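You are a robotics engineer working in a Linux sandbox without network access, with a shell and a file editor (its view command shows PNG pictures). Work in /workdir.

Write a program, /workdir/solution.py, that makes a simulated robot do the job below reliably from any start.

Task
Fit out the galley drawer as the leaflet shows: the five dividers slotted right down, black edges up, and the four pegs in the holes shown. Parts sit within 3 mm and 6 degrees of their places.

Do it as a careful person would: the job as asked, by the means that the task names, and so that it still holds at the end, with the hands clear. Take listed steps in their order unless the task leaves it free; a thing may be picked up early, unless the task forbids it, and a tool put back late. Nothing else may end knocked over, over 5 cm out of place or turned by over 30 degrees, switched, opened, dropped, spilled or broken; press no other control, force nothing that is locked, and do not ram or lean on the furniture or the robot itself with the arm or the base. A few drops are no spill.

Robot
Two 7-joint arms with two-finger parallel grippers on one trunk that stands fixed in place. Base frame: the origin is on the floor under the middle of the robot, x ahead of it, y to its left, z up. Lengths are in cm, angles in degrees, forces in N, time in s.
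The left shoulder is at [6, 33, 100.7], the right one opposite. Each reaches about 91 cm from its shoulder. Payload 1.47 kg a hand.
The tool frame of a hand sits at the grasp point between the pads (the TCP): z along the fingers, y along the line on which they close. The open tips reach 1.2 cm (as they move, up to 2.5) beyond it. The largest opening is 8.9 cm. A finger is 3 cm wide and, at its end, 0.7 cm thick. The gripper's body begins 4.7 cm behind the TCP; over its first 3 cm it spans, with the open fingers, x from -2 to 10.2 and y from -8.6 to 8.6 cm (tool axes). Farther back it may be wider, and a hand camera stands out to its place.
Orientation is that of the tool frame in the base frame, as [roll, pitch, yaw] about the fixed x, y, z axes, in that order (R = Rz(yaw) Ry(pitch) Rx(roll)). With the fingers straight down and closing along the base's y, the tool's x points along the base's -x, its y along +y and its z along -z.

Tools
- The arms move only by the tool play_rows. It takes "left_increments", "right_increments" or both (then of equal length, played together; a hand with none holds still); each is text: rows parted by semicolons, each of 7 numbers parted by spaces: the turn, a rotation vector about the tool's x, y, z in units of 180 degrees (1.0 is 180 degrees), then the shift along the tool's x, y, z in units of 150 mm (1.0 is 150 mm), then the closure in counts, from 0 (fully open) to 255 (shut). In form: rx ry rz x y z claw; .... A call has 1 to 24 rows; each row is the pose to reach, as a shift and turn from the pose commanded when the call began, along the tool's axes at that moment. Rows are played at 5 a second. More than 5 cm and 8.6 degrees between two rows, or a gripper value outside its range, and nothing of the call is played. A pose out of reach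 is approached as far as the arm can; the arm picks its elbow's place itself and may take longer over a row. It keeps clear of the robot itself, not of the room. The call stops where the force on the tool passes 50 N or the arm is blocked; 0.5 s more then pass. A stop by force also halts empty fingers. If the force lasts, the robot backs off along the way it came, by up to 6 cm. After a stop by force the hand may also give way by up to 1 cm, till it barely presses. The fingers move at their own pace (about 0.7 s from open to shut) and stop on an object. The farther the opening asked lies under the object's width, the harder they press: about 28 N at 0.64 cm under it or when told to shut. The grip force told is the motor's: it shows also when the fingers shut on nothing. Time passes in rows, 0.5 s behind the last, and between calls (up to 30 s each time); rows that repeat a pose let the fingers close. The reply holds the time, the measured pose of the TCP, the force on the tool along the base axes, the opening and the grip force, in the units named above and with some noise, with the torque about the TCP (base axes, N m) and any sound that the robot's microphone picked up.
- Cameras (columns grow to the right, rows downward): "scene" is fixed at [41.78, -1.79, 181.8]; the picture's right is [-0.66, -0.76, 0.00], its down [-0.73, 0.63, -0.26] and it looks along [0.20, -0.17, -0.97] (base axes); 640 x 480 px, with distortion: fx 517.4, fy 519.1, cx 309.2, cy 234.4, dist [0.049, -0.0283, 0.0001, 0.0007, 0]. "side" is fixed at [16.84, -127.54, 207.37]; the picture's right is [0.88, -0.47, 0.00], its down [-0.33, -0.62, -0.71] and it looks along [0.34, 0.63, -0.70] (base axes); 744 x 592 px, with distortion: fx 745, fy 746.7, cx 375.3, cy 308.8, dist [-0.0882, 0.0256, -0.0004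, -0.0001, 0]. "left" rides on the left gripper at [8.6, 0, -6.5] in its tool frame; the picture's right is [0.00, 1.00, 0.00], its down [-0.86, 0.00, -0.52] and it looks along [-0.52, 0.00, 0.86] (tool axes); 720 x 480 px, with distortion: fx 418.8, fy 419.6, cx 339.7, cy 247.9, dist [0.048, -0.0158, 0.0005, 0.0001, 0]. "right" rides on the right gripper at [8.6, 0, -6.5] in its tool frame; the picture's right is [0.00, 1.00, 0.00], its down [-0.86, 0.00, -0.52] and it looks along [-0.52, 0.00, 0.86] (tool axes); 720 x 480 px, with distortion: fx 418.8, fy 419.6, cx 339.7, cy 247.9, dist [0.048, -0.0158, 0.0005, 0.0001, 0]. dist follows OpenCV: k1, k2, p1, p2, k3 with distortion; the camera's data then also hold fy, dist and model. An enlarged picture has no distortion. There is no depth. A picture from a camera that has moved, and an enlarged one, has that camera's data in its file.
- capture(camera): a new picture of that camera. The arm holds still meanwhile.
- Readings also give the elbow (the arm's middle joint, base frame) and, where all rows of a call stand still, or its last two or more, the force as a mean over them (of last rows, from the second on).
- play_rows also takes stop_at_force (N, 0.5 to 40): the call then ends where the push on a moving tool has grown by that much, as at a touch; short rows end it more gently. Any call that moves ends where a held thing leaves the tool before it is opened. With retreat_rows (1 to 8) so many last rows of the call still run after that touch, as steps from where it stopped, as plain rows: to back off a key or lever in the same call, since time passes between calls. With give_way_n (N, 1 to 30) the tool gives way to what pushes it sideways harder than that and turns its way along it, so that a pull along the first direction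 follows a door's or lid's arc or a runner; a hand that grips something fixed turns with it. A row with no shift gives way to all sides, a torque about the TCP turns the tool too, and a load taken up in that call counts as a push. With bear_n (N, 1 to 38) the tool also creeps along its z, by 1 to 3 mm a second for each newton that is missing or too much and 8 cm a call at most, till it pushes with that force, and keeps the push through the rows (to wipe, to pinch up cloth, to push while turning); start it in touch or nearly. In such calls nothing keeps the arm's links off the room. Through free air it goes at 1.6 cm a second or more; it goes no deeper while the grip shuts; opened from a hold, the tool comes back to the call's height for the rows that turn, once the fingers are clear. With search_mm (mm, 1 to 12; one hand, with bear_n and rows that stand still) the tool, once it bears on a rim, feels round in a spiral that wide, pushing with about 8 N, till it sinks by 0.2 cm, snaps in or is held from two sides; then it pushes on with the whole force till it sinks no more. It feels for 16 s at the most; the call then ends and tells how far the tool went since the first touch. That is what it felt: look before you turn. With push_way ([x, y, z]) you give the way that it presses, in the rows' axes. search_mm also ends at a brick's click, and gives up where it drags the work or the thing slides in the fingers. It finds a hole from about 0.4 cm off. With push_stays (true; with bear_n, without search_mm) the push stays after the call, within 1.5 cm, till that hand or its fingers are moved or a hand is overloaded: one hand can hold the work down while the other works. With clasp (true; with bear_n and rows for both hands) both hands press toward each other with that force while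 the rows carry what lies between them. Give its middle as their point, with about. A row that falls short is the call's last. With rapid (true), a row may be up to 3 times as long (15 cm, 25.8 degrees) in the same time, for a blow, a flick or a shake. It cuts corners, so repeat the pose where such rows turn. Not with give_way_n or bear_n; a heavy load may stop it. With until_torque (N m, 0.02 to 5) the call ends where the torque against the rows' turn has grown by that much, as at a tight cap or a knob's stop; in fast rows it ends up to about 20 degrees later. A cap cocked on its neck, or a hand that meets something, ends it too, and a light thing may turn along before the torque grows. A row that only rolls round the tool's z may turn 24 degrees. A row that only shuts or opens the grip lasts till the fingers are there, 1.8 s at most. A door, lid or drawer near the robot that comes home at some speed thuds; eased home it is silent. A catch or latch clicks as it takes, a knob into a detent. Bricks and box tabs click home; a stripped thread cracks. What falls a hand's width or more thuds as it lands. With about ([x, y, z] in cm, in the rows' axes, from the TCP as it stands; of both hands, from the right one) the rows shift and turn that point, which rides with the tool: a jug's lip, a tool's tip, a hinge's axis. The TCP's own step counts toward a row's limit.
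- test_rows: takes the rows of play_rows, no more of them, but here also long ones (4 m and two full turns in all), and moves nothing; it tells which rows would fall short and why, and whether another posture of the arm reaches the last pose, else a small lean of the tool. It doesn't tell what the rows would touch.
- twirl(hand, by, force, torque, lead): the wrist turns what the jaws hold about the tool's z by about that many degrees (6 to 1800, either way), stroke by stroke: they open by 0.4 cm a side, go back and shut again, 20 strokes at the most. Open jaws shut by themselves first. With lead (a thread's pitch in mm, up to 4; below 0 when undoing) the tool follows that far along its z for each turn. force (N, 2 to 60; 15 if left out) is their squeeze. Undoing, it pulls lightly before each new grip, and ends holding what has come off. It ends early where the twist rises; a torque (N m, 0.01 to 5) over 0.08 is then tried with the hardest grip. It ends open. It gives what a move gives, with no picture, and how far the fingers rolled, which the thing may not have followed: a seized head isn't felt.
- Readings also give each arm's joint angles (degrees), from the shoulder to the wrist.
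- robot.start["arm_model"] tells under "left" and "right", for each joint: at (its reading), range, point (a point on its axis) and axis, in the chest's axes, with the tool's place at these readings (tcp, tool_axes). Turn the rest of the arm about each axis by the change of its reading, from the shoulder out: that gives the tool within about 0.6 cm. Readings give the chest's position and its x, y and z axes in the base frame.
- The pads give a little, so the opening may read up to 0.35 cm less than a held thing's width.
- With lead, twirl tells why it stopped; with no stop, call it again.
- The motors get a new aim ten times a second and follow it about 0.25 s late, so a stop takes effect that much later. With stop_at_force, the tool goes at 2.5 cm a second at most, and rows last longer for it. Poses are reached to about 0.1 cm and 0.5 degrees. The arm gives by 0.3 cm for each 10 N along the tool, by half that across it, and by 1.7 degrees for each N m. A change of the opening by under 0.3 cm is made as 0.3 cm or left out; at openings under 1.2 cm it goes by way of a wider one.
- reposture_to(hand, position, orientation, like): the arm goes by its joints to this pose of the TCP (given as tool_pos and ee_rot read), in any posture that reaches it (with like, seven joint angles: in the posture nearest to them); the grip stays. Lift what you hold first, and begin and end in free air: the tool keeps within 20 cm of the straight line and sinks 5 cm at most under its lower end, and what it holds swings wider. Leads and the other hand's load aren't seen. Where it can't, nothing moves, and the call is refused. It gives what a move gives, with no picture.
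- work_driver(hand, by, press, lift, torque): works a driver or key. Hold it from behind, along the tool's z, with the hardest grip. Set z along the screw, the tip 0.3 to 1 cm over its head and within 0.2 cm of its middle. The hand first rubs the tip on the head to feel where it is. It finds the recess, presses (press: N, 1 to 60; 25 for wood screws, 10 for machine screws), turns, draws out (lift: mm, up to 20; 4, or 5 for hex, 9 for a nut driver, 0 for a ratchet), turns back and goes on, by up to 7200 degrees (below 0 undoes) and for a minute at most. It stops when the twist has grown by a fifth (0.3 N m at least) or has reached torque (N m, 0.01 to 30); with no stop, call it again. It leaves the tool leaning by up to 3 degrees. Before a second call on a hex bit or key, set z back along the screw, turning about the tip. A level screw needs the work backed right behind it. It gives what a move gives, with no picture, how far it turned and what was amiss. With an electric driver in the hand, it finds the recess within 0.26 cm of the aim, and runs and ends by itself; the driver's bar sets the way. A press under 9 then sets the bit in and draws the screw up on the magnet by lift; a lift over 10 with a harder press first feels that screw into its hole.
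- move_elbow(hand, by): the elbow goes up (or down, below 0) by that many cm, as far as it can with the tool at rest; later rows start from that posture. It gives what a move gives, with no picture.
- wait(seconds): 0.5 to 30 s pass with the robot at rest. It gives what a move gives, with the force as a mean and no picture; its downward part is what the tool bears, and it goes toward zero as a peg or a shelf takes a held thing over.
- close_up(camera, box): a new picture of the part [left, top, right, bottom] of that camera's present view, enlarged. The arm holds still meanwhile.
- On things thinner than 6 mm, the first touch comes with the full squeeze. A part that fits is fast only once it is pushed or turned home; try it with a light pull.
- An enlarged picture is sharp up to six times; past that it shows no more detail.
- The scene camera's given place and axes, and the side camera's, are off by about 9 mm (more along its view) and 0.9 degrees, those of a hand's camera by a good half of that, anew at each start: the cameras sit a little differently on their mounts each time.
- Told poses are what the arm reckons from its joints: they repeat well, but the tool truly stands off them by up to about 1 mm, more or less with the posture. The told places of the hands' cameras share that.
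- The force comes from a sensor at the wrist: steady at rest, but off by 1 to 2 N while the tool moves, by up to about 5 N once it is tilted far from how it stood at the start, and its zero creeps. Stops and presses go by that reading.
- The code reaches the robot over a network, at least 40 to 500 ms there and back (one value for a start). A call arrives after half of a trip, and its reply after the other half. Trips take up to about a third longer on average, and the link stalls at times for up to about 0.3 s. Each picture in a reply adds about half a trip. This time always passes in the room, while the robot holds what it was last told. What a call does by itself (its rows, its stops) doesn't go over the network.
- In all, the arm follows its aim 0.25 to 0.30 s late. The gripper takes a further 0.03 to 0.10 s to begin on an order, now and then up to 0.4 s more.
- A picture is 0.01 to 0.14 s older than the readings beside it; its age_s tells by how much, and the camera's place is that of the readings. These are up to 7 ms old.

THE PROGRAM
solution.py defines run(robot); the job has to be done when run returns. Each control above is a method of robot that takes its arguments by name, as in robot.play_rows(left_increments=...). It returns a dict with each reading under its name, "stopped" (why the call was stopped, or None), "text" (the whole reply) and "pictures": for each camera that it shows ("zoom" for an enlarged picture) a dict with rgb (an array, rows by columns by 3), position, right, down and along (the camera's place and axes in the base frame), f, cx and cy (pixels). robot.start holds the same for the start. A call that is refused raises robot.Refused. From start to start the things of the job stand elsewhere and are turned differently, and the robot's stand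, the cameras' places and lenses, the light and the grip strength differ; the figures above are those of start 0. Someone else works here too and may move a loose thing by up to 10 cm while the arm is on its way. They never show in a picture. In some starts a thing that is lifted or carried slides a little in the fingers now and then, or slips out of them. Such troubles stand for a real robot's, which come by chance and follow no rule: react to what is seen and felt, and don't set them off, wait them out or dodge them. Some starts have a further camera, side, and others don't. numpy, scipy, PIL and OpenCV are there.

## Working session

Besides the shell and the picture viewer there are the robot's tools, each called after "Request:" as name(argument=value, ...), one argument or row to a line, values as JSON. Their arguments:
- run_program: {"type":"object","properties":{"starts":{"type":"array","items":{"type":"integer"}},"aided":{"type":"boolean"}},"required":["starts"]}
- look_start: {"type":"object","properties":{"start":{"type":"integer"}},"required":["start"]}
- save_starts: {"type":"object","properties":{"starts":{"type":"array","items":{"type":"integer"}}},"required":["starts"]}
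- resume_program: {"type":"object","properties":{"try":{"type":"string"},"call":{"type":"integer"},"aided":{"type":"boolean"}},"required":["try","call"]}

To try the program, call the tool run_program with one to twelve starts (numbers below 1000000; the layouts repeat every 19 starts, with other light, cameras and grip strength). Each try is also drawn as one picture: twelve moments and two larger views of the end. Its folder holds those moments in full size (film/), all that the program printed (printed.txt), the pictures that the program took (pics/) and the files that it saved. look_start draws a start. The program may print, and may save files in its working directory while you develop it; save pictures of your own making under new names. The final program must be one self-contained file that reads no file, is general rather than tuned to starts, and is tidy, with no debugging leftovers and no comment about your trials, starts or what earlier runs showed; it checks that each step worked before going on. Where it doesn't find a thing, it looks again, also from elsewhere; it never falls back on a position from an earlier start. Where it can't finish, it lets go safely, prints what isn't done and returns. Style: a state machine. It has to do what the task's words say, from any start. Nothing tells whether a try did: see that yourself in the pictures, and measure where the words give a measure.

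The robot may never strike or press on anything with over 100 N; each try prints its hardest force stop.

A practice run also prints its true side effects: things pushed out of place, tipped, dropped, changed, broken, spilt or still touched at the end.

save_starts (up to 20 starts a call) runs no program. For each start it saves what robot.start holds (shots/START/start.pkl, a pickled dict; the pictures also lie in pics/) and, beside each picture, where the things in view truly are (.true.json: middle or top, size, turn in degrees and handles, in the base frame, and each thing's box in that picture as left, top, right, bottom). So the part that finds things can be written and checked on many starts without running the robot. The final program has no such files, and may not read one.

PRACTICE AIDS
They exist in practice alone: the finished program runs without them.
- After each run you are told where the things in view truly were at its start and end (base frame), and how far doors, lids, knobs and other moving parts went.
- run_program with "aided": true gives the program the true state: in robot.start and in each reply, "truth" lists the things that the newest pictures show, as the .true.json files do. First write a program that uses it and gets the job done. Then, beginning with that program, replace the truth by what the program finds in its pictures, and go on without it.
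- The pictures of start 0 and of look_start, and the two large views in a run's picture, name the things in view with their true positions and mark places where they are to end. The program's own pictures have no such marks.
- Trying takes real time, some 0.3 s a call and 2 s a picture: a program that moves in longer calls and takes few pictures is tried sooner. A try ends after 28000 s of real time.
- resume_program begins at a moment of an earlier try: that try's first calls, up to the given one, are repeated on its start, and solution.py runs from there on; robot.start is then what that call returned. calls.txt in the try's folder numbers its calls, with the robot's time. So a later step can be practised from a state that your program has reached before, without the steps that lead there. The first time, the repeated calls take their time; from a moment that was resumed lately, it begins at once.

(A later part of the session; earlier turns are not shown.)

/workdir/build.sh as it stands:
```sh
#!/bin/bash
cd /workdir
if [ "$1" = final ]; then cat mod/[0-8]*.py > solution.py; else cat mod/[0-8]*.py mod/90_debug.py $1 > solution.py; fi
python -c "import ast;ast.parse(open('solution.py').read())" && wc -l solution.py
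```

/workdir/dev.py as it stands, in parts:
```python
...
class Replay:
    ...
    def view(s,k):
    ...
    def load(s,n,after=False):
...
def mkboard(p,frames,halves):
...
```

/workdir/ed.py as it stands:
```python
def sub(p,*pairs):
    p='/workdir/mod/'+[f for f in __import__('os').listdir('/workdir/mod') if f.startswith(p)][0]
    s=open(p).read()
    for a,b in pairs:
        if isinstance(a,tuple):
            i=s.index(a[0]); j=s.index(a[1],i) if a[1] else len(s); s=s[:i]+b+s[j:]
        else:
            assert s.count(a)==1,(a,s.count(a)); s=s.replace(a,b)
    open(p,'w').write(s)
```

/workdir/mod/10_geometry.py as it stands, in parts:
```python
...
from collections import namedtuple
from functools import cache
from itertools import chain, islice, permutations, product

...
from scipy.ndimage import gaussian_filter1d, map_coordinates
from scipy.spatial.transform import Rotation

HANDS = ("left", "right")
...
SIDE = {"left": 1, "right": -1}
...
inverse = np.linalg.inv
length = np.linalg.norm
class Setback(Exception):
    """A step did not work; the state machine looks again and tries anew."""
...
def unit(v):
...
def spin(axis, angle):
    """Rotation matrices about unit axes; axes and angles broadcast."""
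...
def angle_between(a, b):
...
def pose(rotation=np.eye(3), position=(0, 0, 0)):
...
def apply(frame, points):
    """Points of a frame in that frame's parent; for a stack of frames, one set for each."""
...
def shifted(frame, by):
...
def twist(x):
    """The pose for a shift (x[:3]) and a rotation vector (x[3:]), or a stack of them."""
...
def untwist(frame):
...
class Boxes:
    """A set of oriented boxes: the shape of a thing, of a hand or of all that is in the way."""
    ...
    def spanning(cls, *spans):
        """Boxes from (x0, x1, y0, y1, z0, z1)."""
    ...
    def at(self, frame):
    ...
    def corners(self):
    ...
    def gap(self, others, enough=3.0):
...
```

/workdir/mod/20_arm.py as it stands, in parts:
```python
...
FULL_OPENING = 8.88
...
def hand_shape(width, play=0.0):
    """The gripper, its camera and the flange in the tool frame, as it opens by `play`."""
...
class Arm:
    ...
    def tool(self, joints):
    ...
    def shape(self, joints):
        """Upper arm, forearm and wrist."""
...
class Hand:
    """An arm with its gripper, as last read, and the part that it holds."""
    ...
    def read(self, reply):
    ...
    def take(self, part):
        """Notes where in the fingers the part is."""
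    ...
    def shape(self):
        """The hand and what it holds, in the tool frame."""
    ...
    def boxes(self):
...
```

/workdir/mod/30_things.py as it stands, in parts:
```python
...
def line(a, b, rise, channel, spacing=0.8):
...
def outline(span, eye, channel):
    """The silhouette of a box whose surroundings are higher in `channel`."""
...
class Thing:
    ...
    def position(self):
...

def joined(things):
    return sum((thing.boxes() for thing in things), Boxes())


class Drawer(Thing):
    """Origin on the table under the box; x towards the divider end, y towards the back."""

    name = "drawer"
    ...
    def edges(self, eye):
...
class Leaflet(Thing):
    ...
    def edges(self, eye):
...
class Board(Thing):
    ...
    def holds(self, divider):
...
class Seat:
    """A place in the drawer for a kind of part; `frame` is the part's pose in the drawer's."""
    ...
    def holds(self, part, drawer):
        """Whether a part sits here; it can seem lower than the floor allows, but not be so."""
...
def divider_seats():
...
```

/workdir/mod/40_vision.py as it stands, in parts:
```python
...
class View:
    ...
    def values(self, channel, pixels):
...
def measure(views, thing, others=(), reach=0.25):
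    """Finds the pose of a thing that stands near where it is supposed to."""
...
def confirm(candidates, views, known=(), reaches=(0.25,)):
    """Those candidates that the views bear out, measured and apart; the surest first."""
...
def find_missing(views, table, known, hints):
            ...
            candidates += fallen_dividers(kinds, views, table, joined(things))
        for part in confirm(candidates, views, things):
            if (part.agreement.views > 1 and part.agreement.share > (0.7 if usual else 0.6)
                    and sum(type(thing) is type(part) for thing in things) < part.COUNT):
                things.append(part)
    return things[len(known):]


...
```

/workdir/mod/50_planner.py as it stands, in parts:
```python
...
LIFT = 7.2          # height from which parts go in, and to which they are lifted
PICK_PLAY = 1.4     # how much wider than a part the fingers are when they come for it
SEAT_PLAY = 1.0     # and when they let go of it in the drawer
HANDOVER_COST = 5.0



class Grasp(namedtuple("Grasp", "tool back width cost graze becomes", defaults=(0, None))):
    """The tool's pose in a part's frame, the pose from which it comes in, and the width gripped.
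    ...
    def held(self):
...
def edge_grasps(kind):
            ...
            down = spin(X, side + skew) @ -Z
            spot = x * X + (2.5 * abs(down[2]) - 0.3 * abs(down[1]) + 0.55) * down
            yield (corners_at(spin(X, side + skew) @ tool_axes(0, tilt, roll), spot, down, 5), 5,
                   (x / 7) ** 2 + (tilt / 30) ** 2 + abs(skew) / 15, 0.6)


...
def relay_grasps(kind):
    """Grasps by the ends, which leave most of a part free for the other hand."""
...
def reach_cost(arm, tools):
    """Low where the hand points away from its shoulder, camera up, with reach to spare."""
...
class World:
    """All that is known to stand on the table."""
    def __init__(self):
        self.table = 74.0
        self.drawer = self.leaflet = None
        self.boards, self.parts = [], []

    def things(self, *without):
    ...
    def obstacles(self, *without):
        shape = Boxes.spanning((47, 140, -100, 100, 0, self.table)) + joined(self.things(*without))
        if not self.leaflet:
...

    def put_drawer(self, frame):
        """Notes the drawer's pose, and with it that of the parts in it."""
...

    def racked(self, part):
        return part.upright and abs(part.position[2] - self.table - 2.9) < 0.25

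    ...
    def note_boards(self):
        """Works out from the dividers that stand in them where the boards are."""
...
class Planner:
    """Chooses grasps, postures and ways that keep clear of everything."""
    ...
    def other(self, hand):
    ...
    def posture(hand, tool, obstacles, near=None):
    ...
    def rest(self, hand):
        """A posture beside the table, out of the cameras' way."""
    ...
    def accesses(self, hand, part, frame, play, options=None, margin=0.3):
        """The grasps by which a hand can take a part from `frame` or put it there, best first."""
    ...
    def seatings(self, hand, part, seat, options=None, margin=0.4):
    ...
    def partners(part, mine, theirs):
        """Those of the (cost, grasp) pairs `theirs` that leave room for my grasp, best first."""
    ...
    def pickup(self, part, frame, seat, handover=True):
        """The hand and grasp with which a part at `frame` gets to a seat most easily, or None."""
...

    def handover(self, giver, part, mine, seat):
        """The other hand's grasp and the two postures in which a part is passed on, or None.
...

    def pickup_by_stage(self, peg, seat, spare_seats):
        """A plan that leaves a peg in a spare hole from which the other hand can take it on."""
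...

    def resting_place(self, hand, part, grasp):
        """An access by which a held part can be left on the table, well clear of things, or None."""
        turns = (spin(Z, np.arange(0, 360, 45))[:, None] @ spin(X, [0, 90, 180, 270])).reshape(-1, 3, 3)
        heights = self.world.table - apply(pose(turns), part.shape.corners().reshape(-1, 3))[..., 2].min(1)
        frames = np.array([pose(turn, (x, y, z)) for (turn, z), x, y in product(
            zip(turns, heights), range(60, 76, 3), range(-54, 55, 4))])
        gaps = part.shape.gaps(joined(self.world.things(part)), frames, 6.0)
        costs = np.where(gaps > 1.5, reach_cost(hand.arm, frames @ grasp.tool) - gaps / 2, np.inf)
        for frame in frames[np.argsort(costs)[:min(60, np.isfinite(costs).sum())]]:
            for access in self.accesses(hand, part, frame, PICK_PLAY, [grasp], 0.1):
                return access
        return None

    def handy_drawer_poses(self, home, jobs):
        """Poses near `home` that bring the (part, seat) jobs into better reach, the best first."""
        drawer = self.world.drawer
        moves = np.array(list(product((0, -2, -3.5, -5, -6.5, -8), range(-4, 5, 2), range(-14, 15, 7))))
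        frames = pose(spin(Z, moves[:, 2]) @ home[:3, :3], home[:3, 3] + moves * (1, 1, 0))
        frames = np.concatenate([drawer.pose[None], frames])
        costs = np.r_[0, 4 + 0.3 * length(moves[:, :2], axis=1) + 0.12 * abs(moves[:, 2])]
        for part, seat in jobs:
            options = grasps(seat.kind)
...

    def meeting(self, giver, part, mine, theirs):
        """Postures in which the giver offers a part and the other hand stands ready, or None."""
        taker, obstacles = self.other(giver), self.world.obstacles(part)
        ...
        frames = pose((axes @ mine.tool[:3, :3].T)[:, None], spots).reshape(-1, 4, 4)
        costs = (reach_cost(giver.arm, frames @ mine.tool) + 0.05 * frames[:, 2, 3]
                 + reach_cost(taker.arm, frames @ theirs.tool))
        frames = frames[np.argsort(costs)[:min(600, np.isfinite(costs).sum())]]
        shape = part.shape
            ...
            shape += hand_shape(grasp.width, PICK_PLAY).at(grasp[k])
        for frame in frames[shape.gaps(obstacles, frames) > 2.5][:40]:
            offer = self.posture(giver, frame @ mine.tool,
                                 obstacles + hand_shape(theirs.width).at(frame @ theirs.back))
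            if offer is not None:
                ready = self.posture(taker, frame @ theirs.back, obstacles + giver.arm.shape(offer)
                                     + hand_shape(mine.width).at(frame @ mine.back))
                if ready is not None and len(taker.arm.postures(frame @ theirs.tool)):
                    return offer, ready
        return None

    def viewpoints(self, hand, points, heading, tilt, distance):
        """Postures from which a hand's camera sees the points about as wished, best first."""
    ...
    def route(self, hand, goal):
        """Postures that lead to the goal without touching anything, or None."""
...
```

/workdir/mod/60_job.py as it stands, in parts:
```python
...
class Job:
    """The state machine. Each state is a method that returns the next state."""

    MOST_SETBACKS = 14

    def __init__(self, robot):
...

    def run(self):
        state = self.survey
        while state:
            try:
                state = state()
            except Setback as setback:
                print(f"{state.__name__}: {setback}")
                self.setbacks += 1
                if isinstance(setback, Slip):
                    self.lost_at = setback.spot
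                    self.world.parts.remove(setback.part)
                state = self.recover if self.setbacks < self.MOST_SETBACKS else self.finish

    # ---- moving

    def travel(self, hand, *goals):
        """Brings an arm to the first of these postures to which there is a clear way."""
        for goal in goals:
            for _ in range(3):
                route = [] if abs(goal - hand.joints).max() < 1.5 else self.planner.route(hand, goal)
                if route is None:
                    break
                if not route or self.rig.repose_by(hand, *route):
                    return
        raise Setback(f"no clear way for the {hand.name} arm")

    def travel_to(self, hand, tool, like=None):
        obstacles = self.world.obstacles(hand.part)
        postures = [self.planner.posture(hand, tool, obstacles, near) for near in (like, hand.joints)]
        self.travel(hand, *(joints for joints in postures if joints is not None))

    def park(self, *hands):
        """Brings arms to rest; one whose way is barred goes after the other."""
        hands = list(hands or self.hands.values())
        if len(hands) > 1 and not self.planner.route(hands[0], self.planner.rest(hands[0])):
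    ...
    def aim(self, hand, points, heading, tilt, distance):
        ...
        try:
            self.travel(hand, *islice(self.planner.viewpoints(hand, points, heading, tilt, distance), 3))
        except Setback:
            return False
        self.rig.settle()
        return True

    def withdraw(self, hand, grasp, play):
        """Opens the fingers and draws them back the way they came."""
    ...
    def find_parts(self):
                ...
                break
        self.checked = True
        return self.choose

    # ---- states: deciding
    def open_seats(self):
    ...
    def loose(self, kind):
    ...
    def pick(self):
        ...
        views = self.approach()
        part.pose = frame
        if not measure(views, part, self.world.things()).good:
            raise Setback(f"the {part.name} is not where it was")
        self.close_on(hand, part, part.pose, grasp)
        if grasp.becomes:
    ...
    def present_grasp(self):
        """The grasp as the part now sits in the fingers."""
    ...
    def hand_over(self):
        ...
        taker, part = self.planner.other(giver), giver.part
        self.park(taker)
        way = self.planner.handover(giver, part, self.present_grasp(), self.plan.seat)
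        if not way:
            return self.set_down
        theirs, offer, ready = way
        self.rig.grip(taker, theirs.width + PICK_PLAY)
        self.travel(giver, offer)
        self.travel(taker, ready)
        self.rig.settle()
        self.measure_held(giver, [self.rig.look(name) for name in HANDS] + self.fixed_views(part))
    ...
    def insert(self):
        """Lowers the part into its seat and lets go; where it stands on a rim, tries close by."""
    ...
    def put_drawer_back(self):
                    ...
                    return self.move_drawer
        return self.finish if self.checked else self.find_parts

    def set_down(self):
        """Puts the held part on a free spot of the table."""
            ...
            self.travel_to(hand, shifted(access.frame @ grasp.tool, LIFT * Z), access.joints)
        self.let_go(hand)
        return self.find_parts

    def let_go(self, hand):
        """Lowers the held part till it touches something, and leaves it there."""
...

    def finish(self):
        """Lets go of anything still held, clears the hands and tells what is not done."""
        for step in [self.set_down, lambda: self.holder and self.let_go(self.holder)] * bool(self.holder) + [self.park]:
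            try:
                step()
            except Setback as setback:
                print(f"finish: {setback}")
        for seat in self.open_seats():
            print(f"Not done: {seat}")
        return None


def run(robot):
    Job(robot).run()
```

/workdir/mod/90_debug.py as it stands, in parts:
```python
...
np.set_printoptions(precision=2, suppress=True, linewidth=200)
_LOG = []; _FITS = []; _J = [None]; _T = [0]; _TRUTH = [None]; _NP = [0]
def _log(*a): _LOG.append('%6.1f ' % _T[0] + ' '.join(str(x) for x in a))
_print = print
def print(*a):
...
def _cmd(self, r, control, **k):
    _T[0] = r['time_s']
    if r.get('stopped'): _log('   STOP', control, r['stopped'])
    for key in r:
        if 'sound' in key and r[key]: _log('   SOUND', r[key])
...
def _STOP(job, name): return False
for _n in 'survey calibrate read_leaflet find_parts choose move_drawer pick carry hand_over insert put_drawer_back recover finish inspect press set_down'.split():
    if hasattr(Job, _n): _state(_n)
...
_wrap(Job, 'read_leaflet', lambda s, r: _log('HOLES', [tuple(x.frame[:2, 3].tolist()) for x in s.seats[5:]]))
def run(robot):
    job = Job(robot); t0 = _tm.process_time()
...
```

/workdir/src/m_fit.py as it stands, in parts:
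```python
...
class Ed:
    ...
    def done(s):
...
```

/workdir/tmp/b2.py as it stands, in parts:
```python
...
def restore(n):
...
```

View /workdir/tmp/o.png

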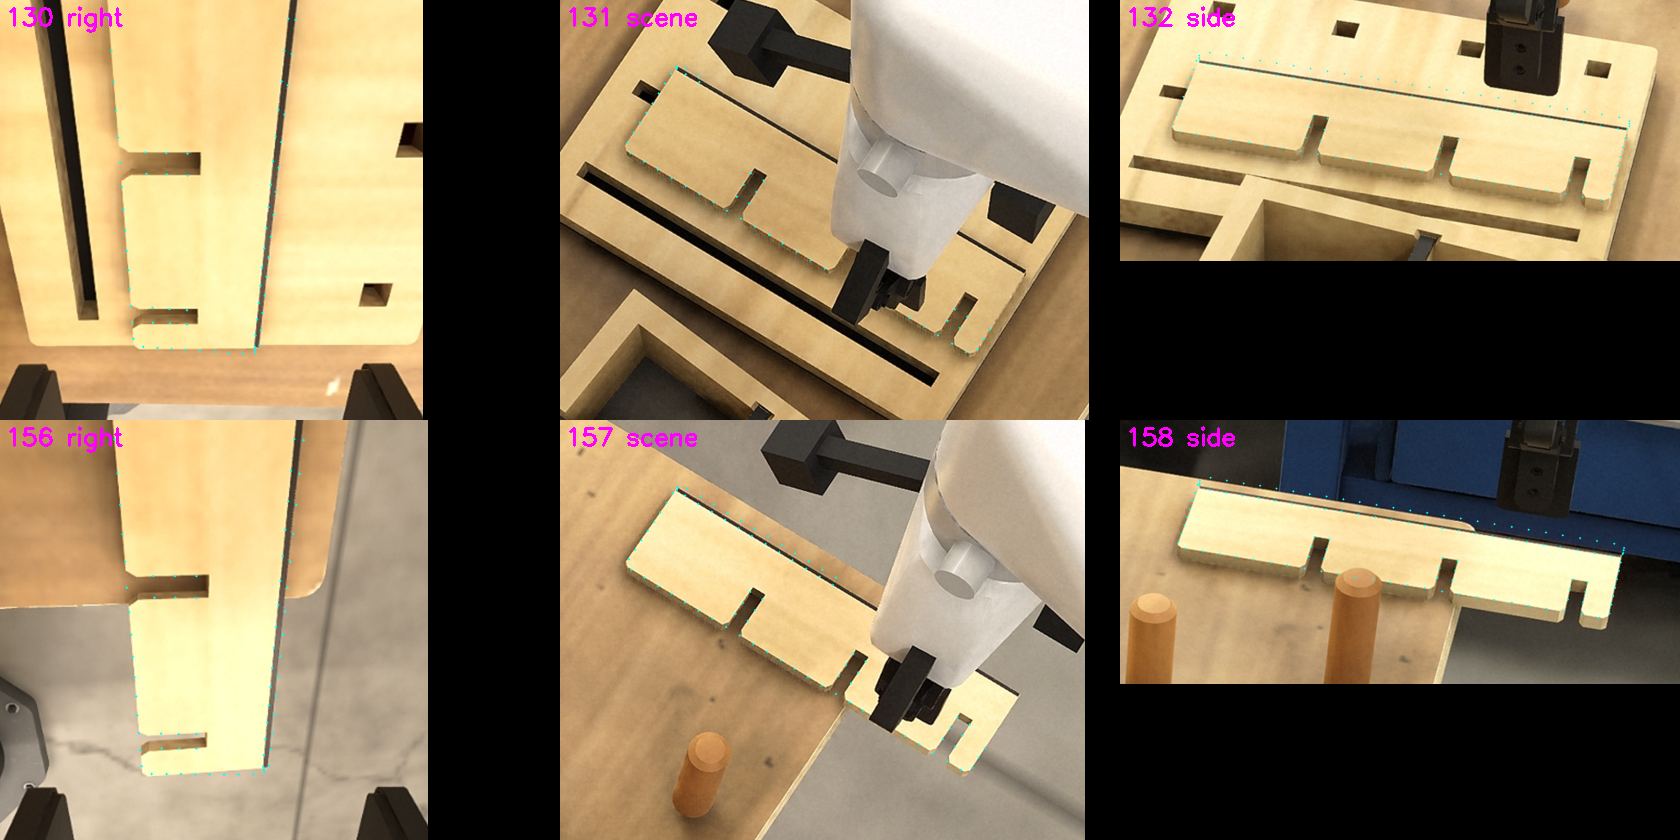

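```bash
cd /workdir && cp -r mod mod_bak3 && cat > tmp/e1.py <<'E'
import sys; sys.path.insert(0,'/workdir')
from ed import sub
sub('30',(('''    def edges(self, eye):
        samples = [sample for a, b in self.STRIPS''','class Cross'),'''    def edges(self, eye):
        face, end, foot = 0.3 * np.sign(eye[1]), self.HALF_LENGTH, -1 if self.upright else -2.4
        # From the side of the foot, the wood hides all of a black strip but its near rim.
        black = sorted((1.07 * face, -1.07 * face if eye[2] > 2.5 else face))
        samples = [sample for a, b in self.STRIPS
                   for sample in outline((a, b, *black, 2.38, 2.51), eye, "red")]
        if abs(unit(eye)[1]) > 0.25:
            cuts = [(x + side, *self.NOTCH_SPAN) for x in self.NOTCHES for side in (-0.35, 0.35)]
            for x, low, high in cuts + [(-end, foot, 2.2), (end, foot, 2.2)]:
                samples += line((x, face, max(low, foot)), (x, face, high), X, "light", 0.6)
            for y in () if self.upright else (face, -face) if unit(eye)[2] < -0.3 else [face]:
                samples += line((-end, y, -2.5), (end, y, -2.5), Z, "light")
        return samples


'''))
E
python tmp/e1.py; cat > tmp/v2.py <<'E'
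exec(open('/workdir/dev.py').read())
def mk(t,p,frames,halves,play=None):
    return mkboard(p,frames,halves) if t=='Board' else globals()[t](p,play)
def missing_case(R,n):
    f=R.F[n]; views=[]
    for k,off,spread,slip in f['views']:
        v=R.view(k); v.camera.offset=off; v.camera.spread=spread; views.append(v)
    return views,f['table'],[mk(*x) for x in f['known']],[mk(*x) for x in f['hints']],[mk(*x) for x in f['found']]
if __name__=='__main__':
  R=Replay(17,3)
  for n in (40,44,48):
    views,table,known,hints,found=missing_case(R,n)
    t=found[0]; print(n,'old',t.position,angle_between(t.pose[:3,2],Z))
    for k in range(2): print('  ',measure(views,t,known),t.position,angle_between(t.pose[:3,2],Z))
  for n in (41,45,49):
    views,fr,others,reach=R.load(n,False); t=list(fr)[0]; t.play=t.LOOSE_PLAY; print(n,'old',t.position,angle_between(t.pose[:3,2],Z))
    for k in range(2): print('  ',measure(views,t,others),t.position,angle_between(t.pose[:3,2],Z))
E
python tmp/v2.py; ./lg 17 3 'no clear way' 14 0 1
```

```text
40 old [ 76.18 -35.4   77.43] 0.05412838336584589
   Agreement(count=np.int64(670), expected=np.int64(769), views=np.int64(12)) [ 76.17 -35.4   77.48] 0.13618261815546573
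   Agreement(count=np.int64(670), expected=np.int64(769), views=np.int64(12)) [ 76.17 -35.4   77.48] 0.14140064805566965
44 old [ 80.18 -40.75  77.38] 0.026721913254076697
   Agreement(count=np.int64(229), expected=np.int64(251), views=np.int64(4)) [ 80.19 -40.76  77.34] 0.1705639200855086
   Agreement(count=np.int64(231), expected=np.int64(251), views=np.int64(4)) [ 80.19 -40.75  77.35] 0.13697531328254173
48 old [ 60.13 -50.09  74.39] 83.97344006487685
   Agreement(count=np.int64(1085), expected=np.int64(1392), views=np.int64(12)) [ 60.13 -49.99  74.31] 89.86831414670966
   Agreement(count=np.int64(1083), expected=np.int64(1393), views=np.int64(12)) [ 60.13 -50.    74.31] 89.83729957428405
41 old [ 72.87 -21.87  76.25] 84.91839952130431
   Agreement(count=np.int64(198), expected=np.int64(244), views=np.int64(3)) [ 72.85 -21.87  76.12] 90.2814182420922
   Agreement(count=np.int64(198), expected=np.int64(244), views=np.int64(3)) [ 72.85 -21.87  76.1 ] 90.27761783809495
45 old [ 73.   -24.02  76.04] 86.6462487522893
   Agreement(count=np.int64(203), expected=np.int64(262), views=np.int64(3)) [ 73.07 -23.94  76.12] 90.34253255937193
   Agreement(count=np.int64(203), expected=np.int64(262), views=np.int64(3)) [ 73.07 -23.94  76.12] 90.339666627238
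49 old [ 60.19 -50.06  74.44] 83.77103256962539
   Agreement(count=np.int64(242), expected=np.int64(292), views=np.int64(3)) [ 60.16 -50.01  74.3 ] 90.2582610872839
   Agreement(count=np.int64(242), expected=np.int64(292), views=np.int64(3)) [ 60.17 -50.01  74.3 ] 90.25778425584497
 892.0 repose right True [66. -32. 96.] dq 1 w 6.4
 894.5 repose right True [67. -24. 85.] dq 0 w 6.4
 894.5 repose right True [67. -24. 85.] dq 0 w 6.4
 895.7 fit#45 [138, 139, 140] comb 167/229/3 d=[0.07 0.08 0.09 3.61 0.18 -0.08]
 897.4 slide right True to [67.08 -24.27 85.15] err [-0.02 0.11 -0.03] rot 0.18 F [0.7 -0.3 0.2] w 6.4 slack 10.0
 901.7 slide right True to [67.08 -24.24 78.15] err [-0.01 -0.04 -0.01] rot 0.33 F [0.4 -0.3 -0.2] w 6.4 slack 10.7
 903.5 grip right 0 -> 5.0 [0.6 -0.3 -0.2]
 907.2 slide right True to [67.12 -24.33 85.37] err [-0.06 0.01 0.01] rot 0.00 F [0.2 -0.4 -0.3] w 5.0 slack 10.0
 907.2 STATE carry
 907.2 STATE hand_over
 909.0 grip left 2.0 -> 2.0 [0.3 -1. -0.4]
 910.7 repose right True [63. -13. 88.] dq 0 w 5.0
 912.6 repose right True [58. -3. 91.] dq 2 w 5.0
 912.6 repose right True [58. -3. 91.] dq 2 w 5.0
 912.6 !! hand_over: no clear way for the left arm
```

```bash
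cd /workdir && cat >> dev.py <<'E'

def mk(t,p,frames,halves,play=None):
    return mkboard(p,frames,halves) if t=='Board' else globals()[t](p,play)
def missing_case(R,n):
    f=R.F[n]; views=[]
    for k,off,spread,slip in f['views']:
        v=R.view(k); v.camera.offset=off; v.camera.spread=spread; views.append(v)
    return views,f['table'],[mk(*x) for x in f['known']],[mk(*x) for x in f['hints']],[mk(*x) for x in f['found']]
def world_case(R,n,start):
    """world, hands (at rest), planner, seats after missing#n"""
    f=R.F[n]; w=World(); w.table=f['table']; seats=divider_seats()+[Seat(Peg,x,y) for y in (4,-4) for x in (-13.5,-6.5)]
    for t in [mk(*x) for x in f['known']+f['found']]:
        if type(t) is Drawer: w.drawer=t
        elif type(t) is Leaflet: w.leaflet=t
        elif type(t) is Board: w.boards.append(t)
        else: w.parts.append(t)
    for p in w.parts:
        for s in seats:
            if s.holds(p,w.drawer): p.seat=s
    w.note_boards()
    s=load(start%19); hands={h:Hand(h,s) for h in HANDS}; pl=Planner(w,hands)
    for h in hands.values(): put(h,pl.rest(h))
    return w,hands,pl,[s for s in seats if all(p.seat is not s for p in w.parts)]
def put(h,q):
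    h.joints=np.array(q); h.tool=h.arm.tool(h.joints)
    if h.part: h.part.pose=h.tool@h.hold
E
cat > tmp/v3.py <<'E'
exec(open('/workdir/dev.py').read())
import time
R=Replay(17,3); w,hands,pl,seats=world_case(R,44,3)
part=[p for p in w.parts if type(p) is Comb and not p.seat][0]
t0=time.time(); plan=pl.pickup(part,part.pose,seats[0]); print(plan.cost,time.time()-t0)
h=plan.hand; a=plan.access; part.pose=a.frame; put(h,a.joints); h.take(part); h.opening=a.grasp.width
put(h,pl.posture(h,shifted(h.tool,LIFT*Z),w.obstacles(part),h.joints))
t0=time.time(); theirs,offer,ready=pl.handover(h,part,a.grasp,seats[0]); print(time.time()-t0,theirs.tool,theirs.back[:3,3],offer,ready)
put(h,offer); t=pl.other(h); t.opening=2; print(h.tool[:3,3],t.arm.tool(ready))
obst=w.obstacles(t.part)+h.boxes()
print('gaps',t.shape().at(t.arm.tool(ready)).gap(obst),t.arm.shape(ready).gap(obst), t.shape().at(t.arm.tool(ready)).gap(h.arm.shape(offer)))
t0=time.time(); print(pl.route(t,ready),time.time()-t0, t.joints)
E
python tmp/v3.py
```

```text
9.014127269324353 2.5439655780792236
0.7643203735351562 [[ 1.    0.    0.    0.  ]
 [ 0.   -1.   -0.    0.  ]
 [ 0.    0.   -1.    2.68]
 [ 0.    0.    0.    1.  ]] [0.   0.   9.68] [ 41.3   35.81  -6.68  76.74 -14.45  76.9   90.  ] [ 96.63  95.52 -91.9   60.14  15.63  75.05  16.  ]
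[58.08 -3.03 91.07] [[  0.63   0.06   0.77  54.54]
 [ -0.71  -0.34   0.61 -13.93]
 [  0.3   -0.94  -0.17  92.61]
 [  0.     0.     0.     1.  ]]
gaps 3.0 1.4657309314428844 3.0
None 3.231862783432007 [ -0.49 -44.54 -16.51 148.03 -10.08  65.75 -10.  ]
```

```bash
cd /workdir && cat tmp/bench.py; cat tmp/rb; cat tmp/b2.py; cat tmp/t5.py | head -80
```

```text
# synthetic fallen poses
exec(open('/workdir/dev.py').read())
import time
def staged(i,n):
    s,w=true_world(i); H={h:Hand(h,s) for h in HANDS}; P=Planner(w,H)
    if w.leaflet.position[0]<80: w.leaflet.pose=pose(spin(Z,-7),(95,-11,74))
    for h in H.values(): h.joints=P.rest(h); h.tool=h.arm.tool(h.joints)
    seats=divider_seats()+[Seat(Peg,u,v) for v in(4,-4) for u in(-13.5,-6.5)]
    jobs=[j for k in(Cross,Comb,Peg) for j in zip([p for p in w.parts if type(p) is k],[x for x in seats if x.kind is k])]
    for g in P.handy_drawer_poses(w.drawer.pose,jobs):
        if P.drawer_move(g): w.put_drawer(g); break
    return w,P,jobs
def settle(part,obs,r):
    T=part.pose; sh=part.shape
    if type(part) is Peg:
        sh=Boxes()
        for a in (0,30,60): sh+=Boxes.spanning((-.966,.966,-.259,.259,-2.5,3.5),(-.259,.259,-.966,.966,-2.5,3.5)).at(pose(spin(Z,a)))
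        sh+=Boxes.spanning((-.4,.4,-.4,.4,-3.5,-2.5))
    while sh.gaps(obs,T[None])[0]<0.02: T=shifted(T,0.3*Z)
    for it in range(260):
        sc=0.5 if it<150 else 0.12
        x=r.normal(size=(60,6))*np.array([.15,.15,.4,6,6,1.0])*sc*r.uniform(0.1,1,(60,1))
        c=pose(position=T[:3,3]); Ts=c@twist(x)@inverse(c)@T
        cost=Ts[:,2,3]+0.35*length(x[:,:2],axis=1)+0.004*length(x[:,3:],axis=1); k=np.flatnonzero(cost<T[2,3])
        if len(k):
            k=k[sh.gaps(obs,Ts[k],0.3)>=0]
            if len(k): T=Ts[k[cost[k].argmin()]]
    part.pose=T
def cases(i,count,seed=0):
    w,P,jobs=staged(i,0); r=np.random.default_rng(i+100*seed); homes=[p.pose for p,_ in jobs]
    for c in range(count):
        n=r.integers(9)
        for k,(p,s) in enumerate(jobs): p.pose=homes[k]; p.seat=s if k<n else None
        w.put_drawer(w.drawer.pose); part,seat=jobs[n]; goal=w.drawer.pose@seat.frame
        f=r.choice([0,r.uniform(0,.4),r.uniform(0,1)]); pos=part.position*(1-f)+goal[:3,3]*f+np.r_[r.normal(size=2)*(3 if type(part) is Peg else 1.2),0]; pos[2]=83
        if type(part) is Peg: R=spin(Z,r.uniform(0,360))@spin(Y,r.uniform(30,80))
        else:
            d=(yaw_of(goal)-yaw_of(part.pose)+90)%180-90; R=spin(Z,yaw_of(part.pose)+f*d+r.normal()*4)@spin(X,r.choice([-1,1])*r.uniform(20,60))
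        pos[0]=max(pos[0],56); part.pose=pose(R,pos); settle(part,w.obstacles(part),r)
        yield w,P,part,seat,f
def where(w,part):
    q=apply(inverse(w.drawer.pose),part.position)
    return 'drawer' if abs(q[0])<17.2 and abs(q[1])<12.5 else 'table'
if __name__=='__main__':
    out=[]
    for i in range(19):
        for w,P,part,seat,f in cases(i,6):
            out.append((i,[(type(p).__name__,p.pose,p.seat and (p.seat.frame[0,3],p.seat.frame[1,3])) for p in w.parts],w.parts.index(part),tuple(seat.frame[:2,3]),w.drawer.pose,w.leaflet.pose))
    pickle.dump(out,open('/workdir/tmp/bench.pkl','wb')); print(len(out))
(python tmp/b2.py 0 2 > tmp/o1 2>&1 &  python tmp/b2.py 1 2 > tmp/o2 2>&1; wait); cat tmp/o1 tmp/o2 | sort -k3,4 -k1n | sed 's/  */ /g; s/\[ /[/g; s/ \]/]/g' > tmp/o3; grep -E "NO| S|Err" tmp/o3; grep -c "H H" tmp/o3; grep peg tmp/o3 | grep -c " H "
exec(open('/workdir/tmp/bench.py').read().split("if __name__")[0])
B=pickle.load(open('/workdir/tmp/bench.pkl','rb')); _W={}
def restore(n):
    i,parts,k,xy,dp,lp=B[n]
    if i not in _W: _W[i]=true_world(i)
    s,w=_W[i]; H={h:Hand(h,s) for h in HANDS}; P=Planner(w,H); w.leaflet.pose=lp; w.drawer.pose=dp
    for h in H.values(): h.joints=P.rest(h); h.tool=h.arm.tool(h.joints)
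    seats={tuple(s.frame[:2,3]):s for s in divider_seats()+[Seat(Peg,u,v) for v in(4,-4) for u in(-13.5,-6.5)]}
    for p,(t,T,st) in zip(w.parts,parts): p.pose=T; p.seat=st and seats[st]
    return w,P,w.parts[k],seats[xy]
def gd(g,kind):
    return 'U' if any(g is x for x in grasps(kind)) else ("S" if g.becomes else "L")+"%.0f"%g.width
def pd(w,part):
    ax=part.pose[:3,2 if type(part) is Peg else 0]
    return '%s %s %s t%.0f ax%s'%(part.name[:4],where(w,part),part.position.round(1),angle_between(part.pose[:3,2],Z),ax.round(1))
if __name__=='__main__':
  sel=range(int(sys.argv[1]),len(B),int(sys.argv[2])) if sys.argv[1]!='n' else map(int,sys.argv[2:])
  for n in sel:
    w,P,part,seat=restore(n); t0=time.time(); r=P.pickup(part,part.pose,seat); o='NONE'; pre=''
    if not r:
        for q in [q for q in w.parts if type(q) is type(part) and q is not part and not q.seat]:
            if not w.covered(q) and P.pickup(q,q.pose,seat): q.pose=shifted(q.pose,-50*Z); pre+='*'
        r=P.pickup(part,part.pose,seat)
    if r:
        h,a=r.hand,r.access; o='%s %s c%.1f'%(h.name[0],gd(a.grasp,type(part)),r.cost); g=a.grasp.held
        for _ in range(3):
            if P.seatings(h,part,seat,[g],0.15): o+=' ok'; break
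            m=P.handover(h,part,g,seat)
            if not m: o+=' NOHAND'; break
            g=m[0]; h=P.other(h); o+=' H'
    print(n,B[n][0],pd(w,part),'|',pre,o,'%.0fs'%(time.time()-t0),flush=True)
exec(open('/workdir/dev.py').read())
import time
def desc(g):
    T=g.tool; return 't%d%s x%.1f'%(round(angle_about(-Y,-Z,T[:3,2])),'' if T[1,1]<0 else 'r',(T[:3,3]+1.3*T[:3,2])[0])
for i in map(int,sys.argv[1:]):
    s,w=true_world(i); H={h:Hand(h,s) for h in HANDS}; P=Planner(w,H); t0=time.time(); out=[]
    if w.leaflet.position[0]<80: w.leaflet.pose=pose(spin(Z,-7),(95,-11,74))
    for h in H.values(): h.joints=P.rest(h); h.tool=h.arm.tool(h.joints)
    seats=divider_seats()+[Seat(Peg,u,v) for v in(4,-4) for u in(-13.5,-6.5)]; home=w.drawer.pose
    spare=[Seat(Peg,*h) for h in ((-6.5,-8),(-10,-8),(-10,0),(-6.5,0))]
    for n,seat in enumerate(seats):
        jobs=[j for k in(Cross,Comb,Peg) for j in zip([p for p in w.parts if type(p) is k and not p.seat],[x for x in seats[n:] if x.kind is k])]
        for g in P.handy_drawer_poses(home,jobs):
            m=P.drawer_move(g)
            if m: out.append('MOVE %s %s %.0f %s'%(m.hand.name[0],(g-home)[:2,3],yaw_of(g)-yaw_of(home),m.access.grasp.tool[:2,3].round())); w.put_drawer(g); break
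        loose=[p for p in w.parts if type(p) is seat.kind and not p.seat]
        r=cheapest([P.pickup(p,p.pose,seat) for p in loose]); o=''
        if not r and seat.kind is Peg: r=cheapest([P.pickup_by_stage(p,seat,spare) for p in loose]); o='S'
        if not r: out.append('NONE'); continue
        h,a,part=r.hand,r.access,r.part; d=P.seatings(h,part,r.seat,[a.grasp]); o+='%s %s c%.1f'%(h.name[0],desc(a.grasp),r.cost)
        if not d:
            pl=[(x.cost,x.grasp) for x in P.seatings(P.other(h),part,seat)]; m=[P.meeting(h,part,a.grasp,g) for c,g in P.partners(part,a.grasp,pl)[:3]]; o+=' H'+''.join('+' if x else '!' for x in m)
        out.append(o); part.seat=seat; w.put_drawer(w.drawer.pose)
    print(i,'%.0fs'%(time.time()-t0),'|'.join(out), 'back',bool(P.drawer_move(home)))
```

```bash
cd /workdir && cat > tmp/e2.py <<'E'
import sys; sys.path.insert(0,'/workdir')
from ed import sub
sub('10',('from scipy.spatial.transform','from scipy.spatial import ConvexHull\nfrom scipy.spatial.transform'))
sub('40',('''        for part in confirm(candidates, views, things):
            if (part.agreement.views > 1 and part.agreement.share > (0.7 if usual else 0.6)
''','''        for part in confirm(candidates, views, things):
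            if (part.agreement.views > 1 and part.agreement.share > (0.7 if usual else 0.6)
                    and part.boxes().gap(table_top(table) + joined(things), 4.0) < 3.5
'''))
sub('30',('''def joined(things):
    return sum((thing.boxes() for thing in things), Boxes())
''','''def joined(things):
    return sum((thing.boxes() for thing in things), Boxes())


def table_top(height):
    return Boxes.spanning((47, 140, -100, 100, 0, height))
'''))
sub('50',('HANDOVER_COST = 5.0\n\n\n\n','HANDOVER_COST = 5.0\n\n\n'),
('''            spot = x * X + (2.5 * abs(down[2]) - 0.3 * abs(down[1]) + 0.55) * down''','''            spot = x * X + (2.5 * abs(down[2]) - 0.3 * abs(down[1]) + 0.75) * down'''),
('abs(skew) / 15, 0.6)','abs(skew) / 15, 0.8)'),
('''        self.drawer = self.leaflet = None
''','''        self.drawer = self.leaflet = self.outline = None
'''),
('Boxes.spanning((47, 140, -100, 100, 0, self.table)) + joined','table_top(self.table) + joined'),
('''    def racked(self, part):''','''    def note_outline(self):
        """Notes the area between the things as they stand at first: there the table surely is."""
        if self.outline is None:
            self.outline = ConvexHull(joined(self.things()).corners()[..., :2].reshape(-1, 2)).equations

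    def inland(self, points):
        """How far points are inside that area."""
        return -(points[..., :2] @ self.outline[:, :2].T + self.outline[:, 2]).max(-1)

    def racked(self, part):'''),
(('    def handover(self','    def pickup_by_stage'),'''    def handovers(self, giver, part, mine, seat):
        """Ways to pass a part on, each as the other hand's grasp and the postures of both.

        Grasps that serve the seat come before those from which the giver can take it back.
        """
        here, there = ([(place.cost, place.grasp) for place in self.seatings(hand, part, seat)]
                       for hand in (giver, self.other(giver)))
        relays = self.partners(part, mine, [(0, grasp) for grasp in relay_grasps(type(part))])
        for _, theirs in chain(self.partners(part, mine, there)[:10], islice(
                (relay for relay in relays if self.partners(part, relay[1], here)), 8)):
            for postures in islice(self.meetings(giver, part, mine, theirs), 2):
                yield theirs, *postures

'''),
(('    def resting_place(self','    def handy_drawer_poses'),'''    def resting_place(self, hand, part, grasp):
        """An access by which a held part can be left on a board or the table, clear of all, or None."""
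        world = self.world
        turns = (spin(Z, np.arange(0, 360, 30))[:, None] @ spin(X, [0, 90, 180, 270])).reshape(-1, 3, 3)
        heights = -apply(pose(turns), part.shape.corners().reshape(-1, 3))[..., 2].min(1)
        spots = np.array(list(product(range(58, 84, 3), range(-54, 55, 3), [world.table])))
        grounds = [(spots[world.inland(spots) > 2], None)] + [
            (apply(board.pose, [(0, sum(board.kind.BOARD[2:]) / 2, 1.8)]), board) for board in world.boards]
        options = []
        for spots, ground in grounds:
            frames = pose(turns, spots[:, None] + heights[:, None] * Z).reshape(-1, 4, 4)
            gaps = part.shape.gaps(joined(world.things(part, ground)), frames, 6.0)
            costs = reach_cost(hand.arm, frames @ grasp.tool) - gaps / 2
            options += [(cost, frame) for cost, gap, frame in zip(costs, gaps, frames)
                        if gap > 1.5 and np.isfinite(cost)]
        for _, frame in sorted(options, key=lambda option: option[0])[:60]:
            for access in self.accesses(hand, part, frame, PICK_PLAY, [grasp], 0.1):
                return access
        return None

'''),
('''    def meeting(self, giver, part, mine, theirs):
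        """Postures in which the giver offers a part and the other hand stands ready, or None."""''',
'''    def meetings(self, giver, part, mine, theirs):
        """Pairs of postures in which the giver offers a part and the other hand stands ready."""'''),
('''        costs = (reach_cost(giver.arm, frames @ mine.tool) + 0.05 * frames[:, 2, 3]
                 + reach_cost(taker.arm, frames @ theirs.tool))
''','''        spread = SIDE[giver.name] * (frames @ (mine.tool - theirs.tool) @ (0, 0, -25, 1))[:, 1]
        costs = (reach_cost(giver.arm, frames @ mine.tool) + 0.05 * frames[:, 2, 3]
                 + reach_cost(taker.arm, frames @ theirs.tool) + 0.1 * np.maximum(25 - spread, 0))
'''),
('''        for frame in frames[shape.gaps(obstacles, frames) > 2.5][:40]:
            offer = self.posture(giver, frame @ mine.tool,
                                 obstacles + hand_shape(theirs.width).at(frame @ theirs.back))
            if offer is not None:
                ready = self.posture(taker, frame @ theirs.back, obstacles + giver.arm.shape(offer)
                                     + hand_shape(mine.width).at(frame @ mine.back))
                if ready is not None and len(taker.arm.postures(frame @ theirs.tool)):
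                    return offer, ready
        return None
''','''        for frame in frames[shape.gaps(obstacles, frames) > 2.5][:80:2]:
            offer = self.posture(giver, frame @ mine.tool,
                                 obstacles + hand_shape(theirs.width).at(frame @ theirs.back))
            if offer is not None:
                ready = self.posture(taker, frame @ theirs.back, obstacles + giver.arm.shape(offer)
                                     + hand_shape(mine.width).at(frame @ mine.back))
                if ready is not None and len(taker.arm.postures(frame @ theirs.tool)):
                    yield offer, ready
'''))
sub('60',('    MOST_SETBACKS = 14\n','    MOST_SETBACKS, MOST_STEPS = 14, 160\n'),
(('    def run(self):','    def travel_to'),'''    def run(self):
        state = self.survey
        for _ in range(self.MOST_STEPS):
            try:
                state = state()
            except Setback as setback:
                print(f"{state.__name__}: {setback}")
                self.setbacks += 1
                if isinstance(setback, Slip):
                    self.lost_at = setback.spot
                    self.world.parts.remove(setback.part)
                state = self.recover
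            if not state or self.setbacks >= self.MOST_SETBACKS:
                break
        self.finish()

    # ---- moving

    def reaches(self, hand, *goals):
        """Brings an arm to the first of these postures with a clear way; tells whether any had one."""
        for goal in goals:
            for _ in range(3):
                route = [] if abs(goal - hand.joints).max() < 1.5 else self.planner.route(hand, goal)
                if route is None:
                    break
                if not route or self.rig.repose_by(hand, *route):
                    return True
        return False

    def travel(self, hand, *goals):
        if not self.reaches(hand, *goals):
            raise Setback(f"no clear way for the {hand.name} arm")

'''),
('''        try:
            self.travel(hand, *islice(self.planner.viewpoints(hand, points, heading, tilt, distance), 3))
        except Setback:
            return False
''','''        viewpoints = self.planner.viewpoints(hand, points, heading, tilt, distance)
        if not self.reaches(hand, *islice(viewpoints, 3)):
            return False
'''),
('''        self.checked = True
        return self.choose
''','''        world.note_outline()
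        self.checked = True
        return self.choose
'''),
('''        part.pose = frame
        if not measure(views, part, self.world.things()).good:
            raise Setback(f"the {part.name} is not where it was")
''','''        for part.play in (part.play, part.LOOSE_PLAY):
            part.pose = frame
            if measure(views, part, self.world.things()).good:
                break
        else:
            raise Setback(f"the {part.name} is not where it was")
        if length(part.position - frame[:3, 3]) > 1.2 or angle_between(part.pose[:3, 2], frame[:3, 2]) > 8:
            return self.choose
'''),
('''        self.park(taker)
        way = self.planner.handover(giver, part, self.present_grasp(), self.plan.seat)
        if not way:
            return self.set_down
        theirs, offer, ready = way
        self.rig.grip(taker, theirs.width + PICK_PLAY)
        self.travel(giver, offer)
        self.travel(taker, ready)
''','''        for theirs, offer, ready in islice(
                self.planner.handovers(giver, part, self.present_grasp(), self.plan.seat), 6):
            self.park(taker)
            self.rig.grip(taker, theirs.width + PICK_PLAY)
            if self.reaches(giver, offer) and self.reaches(taker, ready):
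                break
        else:
            return self.set_down
'''),
('return self.finish if self.checked else self.find_parts','return None if self.checked else self.find_parts'),
('''        self.let_go(hand)
        return self.find_parts
''','''        self.let_go(hand)
        raise Setback(f"the {part.name} had to be put down")
'''),
(('    def finish(self):','def run(robot)'),'''    def finish(self):
        """Lets go of anything still held, clears the hands and tells what is not done."""
        with suppress(Setback):
            if self.holder:
                self.set_down()
        with suppress(Setback):
            if self.holder:
                self.let_go(self.holder)
        with suppress(Setback):
            self.park()
        for seat in self.open_seats():
            print(f"Not done: {seat}")


'''))
sub('10',('from functools import cache\n','from contextlib import suppress\nfrom functools import cache\n'))
sub('90',("    _T[0] = r['time_s']\n","    _T[0] = r['time_s']\n    if _T[0] > _LIMIT[0]: raise RuntimeError('dev time limit')\n"),("_NP = [0]\n","_NP = [0]; _LIMIT = [3000]\n"))
E
python tmp/e2.py
cat > tmp/dry.py <<'E'
# dry run of the job's handling states, without vision
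exec(open('/workdir/tmp/b2.py').read().split("if __name__")[0])
class Seen:
    good=True; share=1
class FakeRig:
    fixed={}
    def __init__(s,hands): s.hands=hands; s.moves=0; s.notes=[]
    def settle(s): pass
    def look(s,*a): return None
    def grip(s,h,o):
        h.claw=int(255*(1-o/FULL_OPENING)); h.opening=o if o else s.job.width
    def repose_by(s,h,*route): put(h,route[-1]); s.moves+=len(route); return True
    def slide(s,h,goal,step=1,touch=None):
        for T in [h.tool@twist(untwist(inverse(h.tool)@goal)*k/4) for k in (1,2,3,4)][:0]+[goal]:
            q=h.arm.postures(T)
            if not len(q): s.notes.append('UNREACH'); return False
            q=q[length(q-h.joints,axis=1).argmin()]
            if abs(q-h.joints).max()>50: s.notes.append('JUMP%.0f'%abs(q-h.joints).max())
            put(h,q)
        return True
measure=lambda *a: Seen
class Dry(Job):
    def __init__(s,w,P,seats):
        s.world,s.planner,s.hands=w,P,P.hands; s.rig=FakeRig(P.hands); s.rig.job=s
        s.seats=seats; s.spare_seats=[Seat(Peg,*h) for h in Drawer.HOLES if (h[0]==-10 or abs(h[1])!=4) and h[0]>-13 and h[1]<=0]
        s.drawer_shift=pose(); s.setbacks=0; s.helped=False
    def fixed_views(s,*a): return []
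    def close_on(s,hand,thing,frame,grasp): s.width=grasp.held.width; Job.close_on(s,hand,thing,frame,grasp)
    def measure_held(s,*a): pass
    def plan_drawer_move(s,goal): return False
    def insert(s):
        h=s.holder; part=h.part; g=s.present_grasp()
        s.rig.slide(h,s.world.drawer.pose@s.seat_turn@inverse(h.hold)); part.seat=s.plan.seat; s.withdraw(h,g,SEAT_PLAY); s.park(); s.world.put_drawer(s.world.drawer.pose)
        return None if part is s.target and part.seat in s.seats else s.choose
    def find_parts(s): s.park(); return s.choose
def dry(n):
    w,P,part,seat=restore(n); w.outline=None; T=part.pose; part.pose=w.drawer.pose; w.note_outline(); part.pose=T
    have={tuple(p.seat.frame[:2,3]):p.seat for p in w.parts if p.seat}
    seats=[have.get(tuple(s.frame[:2,3]),s) for s in divider_seats()+[Seat(Peg,u,v) for v in(4,-4) for u in(-13.5,-6.5)]]
    j=Dry(w,P,seats); j.target=part; st=j.choose; o=[]; t0=time.time(); d=pd(w,part)
    for _ in range(30):
        nm=st.__name__
        if nm=='pick': o.append(('' if j.plan.part is part else '*')+j.plan.hand.name[0]+gd(j.plan.access.grasp,type(part))+'c%.0f'%j.plan.cost)
        elif nm not in('choose','carry','find_parts'): o.append({'hand_over':'H','insert':'ok'}.get(nm,nm.upper()))
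        try: st=st()
        except Setback as e: o.append('FAIL '+str(e)); break
        if not st: break
    else: o.append('FAIL loop')
    print(n,B[n][0],d,'|',*o,*j.rig.notes,'m%d %.0fs'%(j.rig.moves,time.time()-t0),flush=True)
if __name__=='__main__':
    for n in range(int(sys.argv[1]),len(B),int(sys.argv[2])) if sys.argv[1]!='n' else map(int,sys.argv[2:]): dry(n)
E
cat > tmp/rd <<'E'
export OMP_NUM_THREADS=1 OPENBLAS_NUM_THREADS=1
(python tmp/dry.py 0 2 > tmp/o1 2>&1 &  python tmp/dry.py 1 2 > tmp/o2 2>&1; wait); cat tmp/o1 tmp/o2 | sort -k3,4 -k1n | sed 's/  */ /g; s/\[ /[/g; s/ \]/]/g' > tmp/o3; grep -E "FAIL|JUMP|UNREACH|Err|DRAG|SET_" tmp/o3; echo double $(grep -c "H H" tmp/o3) single $(grep -c " H " tmp/o3) of $(wc -l < tmp/o3)
E
python tmp/dry.py n 0 1 2 3
```

```text
Traceback (most recent call last):
  File "/workdir/tmp/dry.py", line 2, in <module>
    exec(open('/workdir/tmp/b2.py').read().split("if __name__")[0])
    ~~~~^^^^^^^^^^^^^^^^^^^^^^^^^^^^^^^^^^^^^^^^^^^^^^^^^^^^^^^^^^^
  File "<string>", line 1
    exec(open('/workdir/tmp/bench.py').read().split("
                                                    ^
SyntaxError: unterminated string literal (detected at line 1)
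```

```bash
cd /workdir && python - <<'E'
a=open('tmp/bench.py').read().split("if __name__")[0]
b=open('tmp/b2.py').read().split("\n",1)[1].split("if __name__")[0]
open('tmp/blib.py','w').write(a+b)
s=open('tmp/dry.py').read().split("\n")
s[1]="exec(open('/workdir/tmp/blib.py').read())"
open('tmp/dry.py','w').write("\n".join(s))
E
time bash tmp/rd
```

```text
AttributeError: 'NoneType' object has no attribute 'worth'
AttributeError: 'NoneType' object has no attribute 'worth'
double 0 single 0 of 38
real	0m1.812s
user	0m2.039s
sys	0m0.178s
```

```bash
cd /workdir && sed -i 's/^measure=lambda \*a: Seen/_m=measure; measure=lambda views,*a: _m(views,*a) if views[0] else Seen/' tmp/dry.py && time bash tmp/rd
```

```text
31 5 comb drawer [71.7 0.8 81.] t90 ax[0.5 -0.9 0.] | rL5c12 H ok JUMP57 m7 3s
34 5 comb table [71.9 -10.3 76.1] t88 ax[1. -0.1 0.] | *rUc21 H SET_DOWN FAIL the comb divider had to be put down m2 2s
62 10 comb table [72.4 -21.1 76.1] t39 ax[1. 0. 0.] | *rUc4 ok FAIL no comb divider can be brought to its place m4 4s
2 0 cros table [72. 8.7 76.5] t16 ax[1. -0. -0.] | FAIL no cross divider can be brought to its place m0 4s
50 8 cros table [75.1 31.3 77.9] t41 ax[1. 0. -0.] | FAIL no cross divider can be brought to its place m0 7s
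99 16 cros table [74.5 12.2 76.1] t38 ax[1. 0.1 0.] | *lUc2 ok FAIL no cross divider can be brought to its place m4 8s
30 5 peg drawer [68.5 -2.3 77.8] t58 ax[-0.6 0.6 0.5] | *rUc2 ok *rUc3 ok FAIL no peg can be brought to its place m9 89s
90 15 peg drawer [71.9 -11.3 78.7] t37 ax[0.3 0.5 0.8] | FAIL no peg can be brought to its place m0 18s
102 17 peg table [58. -12.8 75.] t90 ax[-0.9 0.4 -0.] | *rUc2 ok *rUc2 ok FAIL no peg can be brought to its place m9 92s
double 8 single 65 of 114
real	9m0.988s
user	12m20.733s
sys	0m14.996s
```

```bash
cd /workdir && cat > tmp/x.py <<'E'
Job.MOST_SETBACKS=10
_choose=Job.choose; _NO=[0]
def _ch(self):
    try: r=_choose(self); _NO[0]=0; return r
    except Setback:
        _NO[0]+=1
        if _NO[0]>=2: _print('GIVE UP',[(p.name[:3],p.position.round(1).tolist(),round(angle_between(p.pose[:3,2],Z))) for p in self.loose(self.open_seats()[0].kind)]); return None
        raise
_ch.__name__='choose'; Job.choose=_ch
E
./build.sh tmp/x.py
```

```text
2324 solution.py
```

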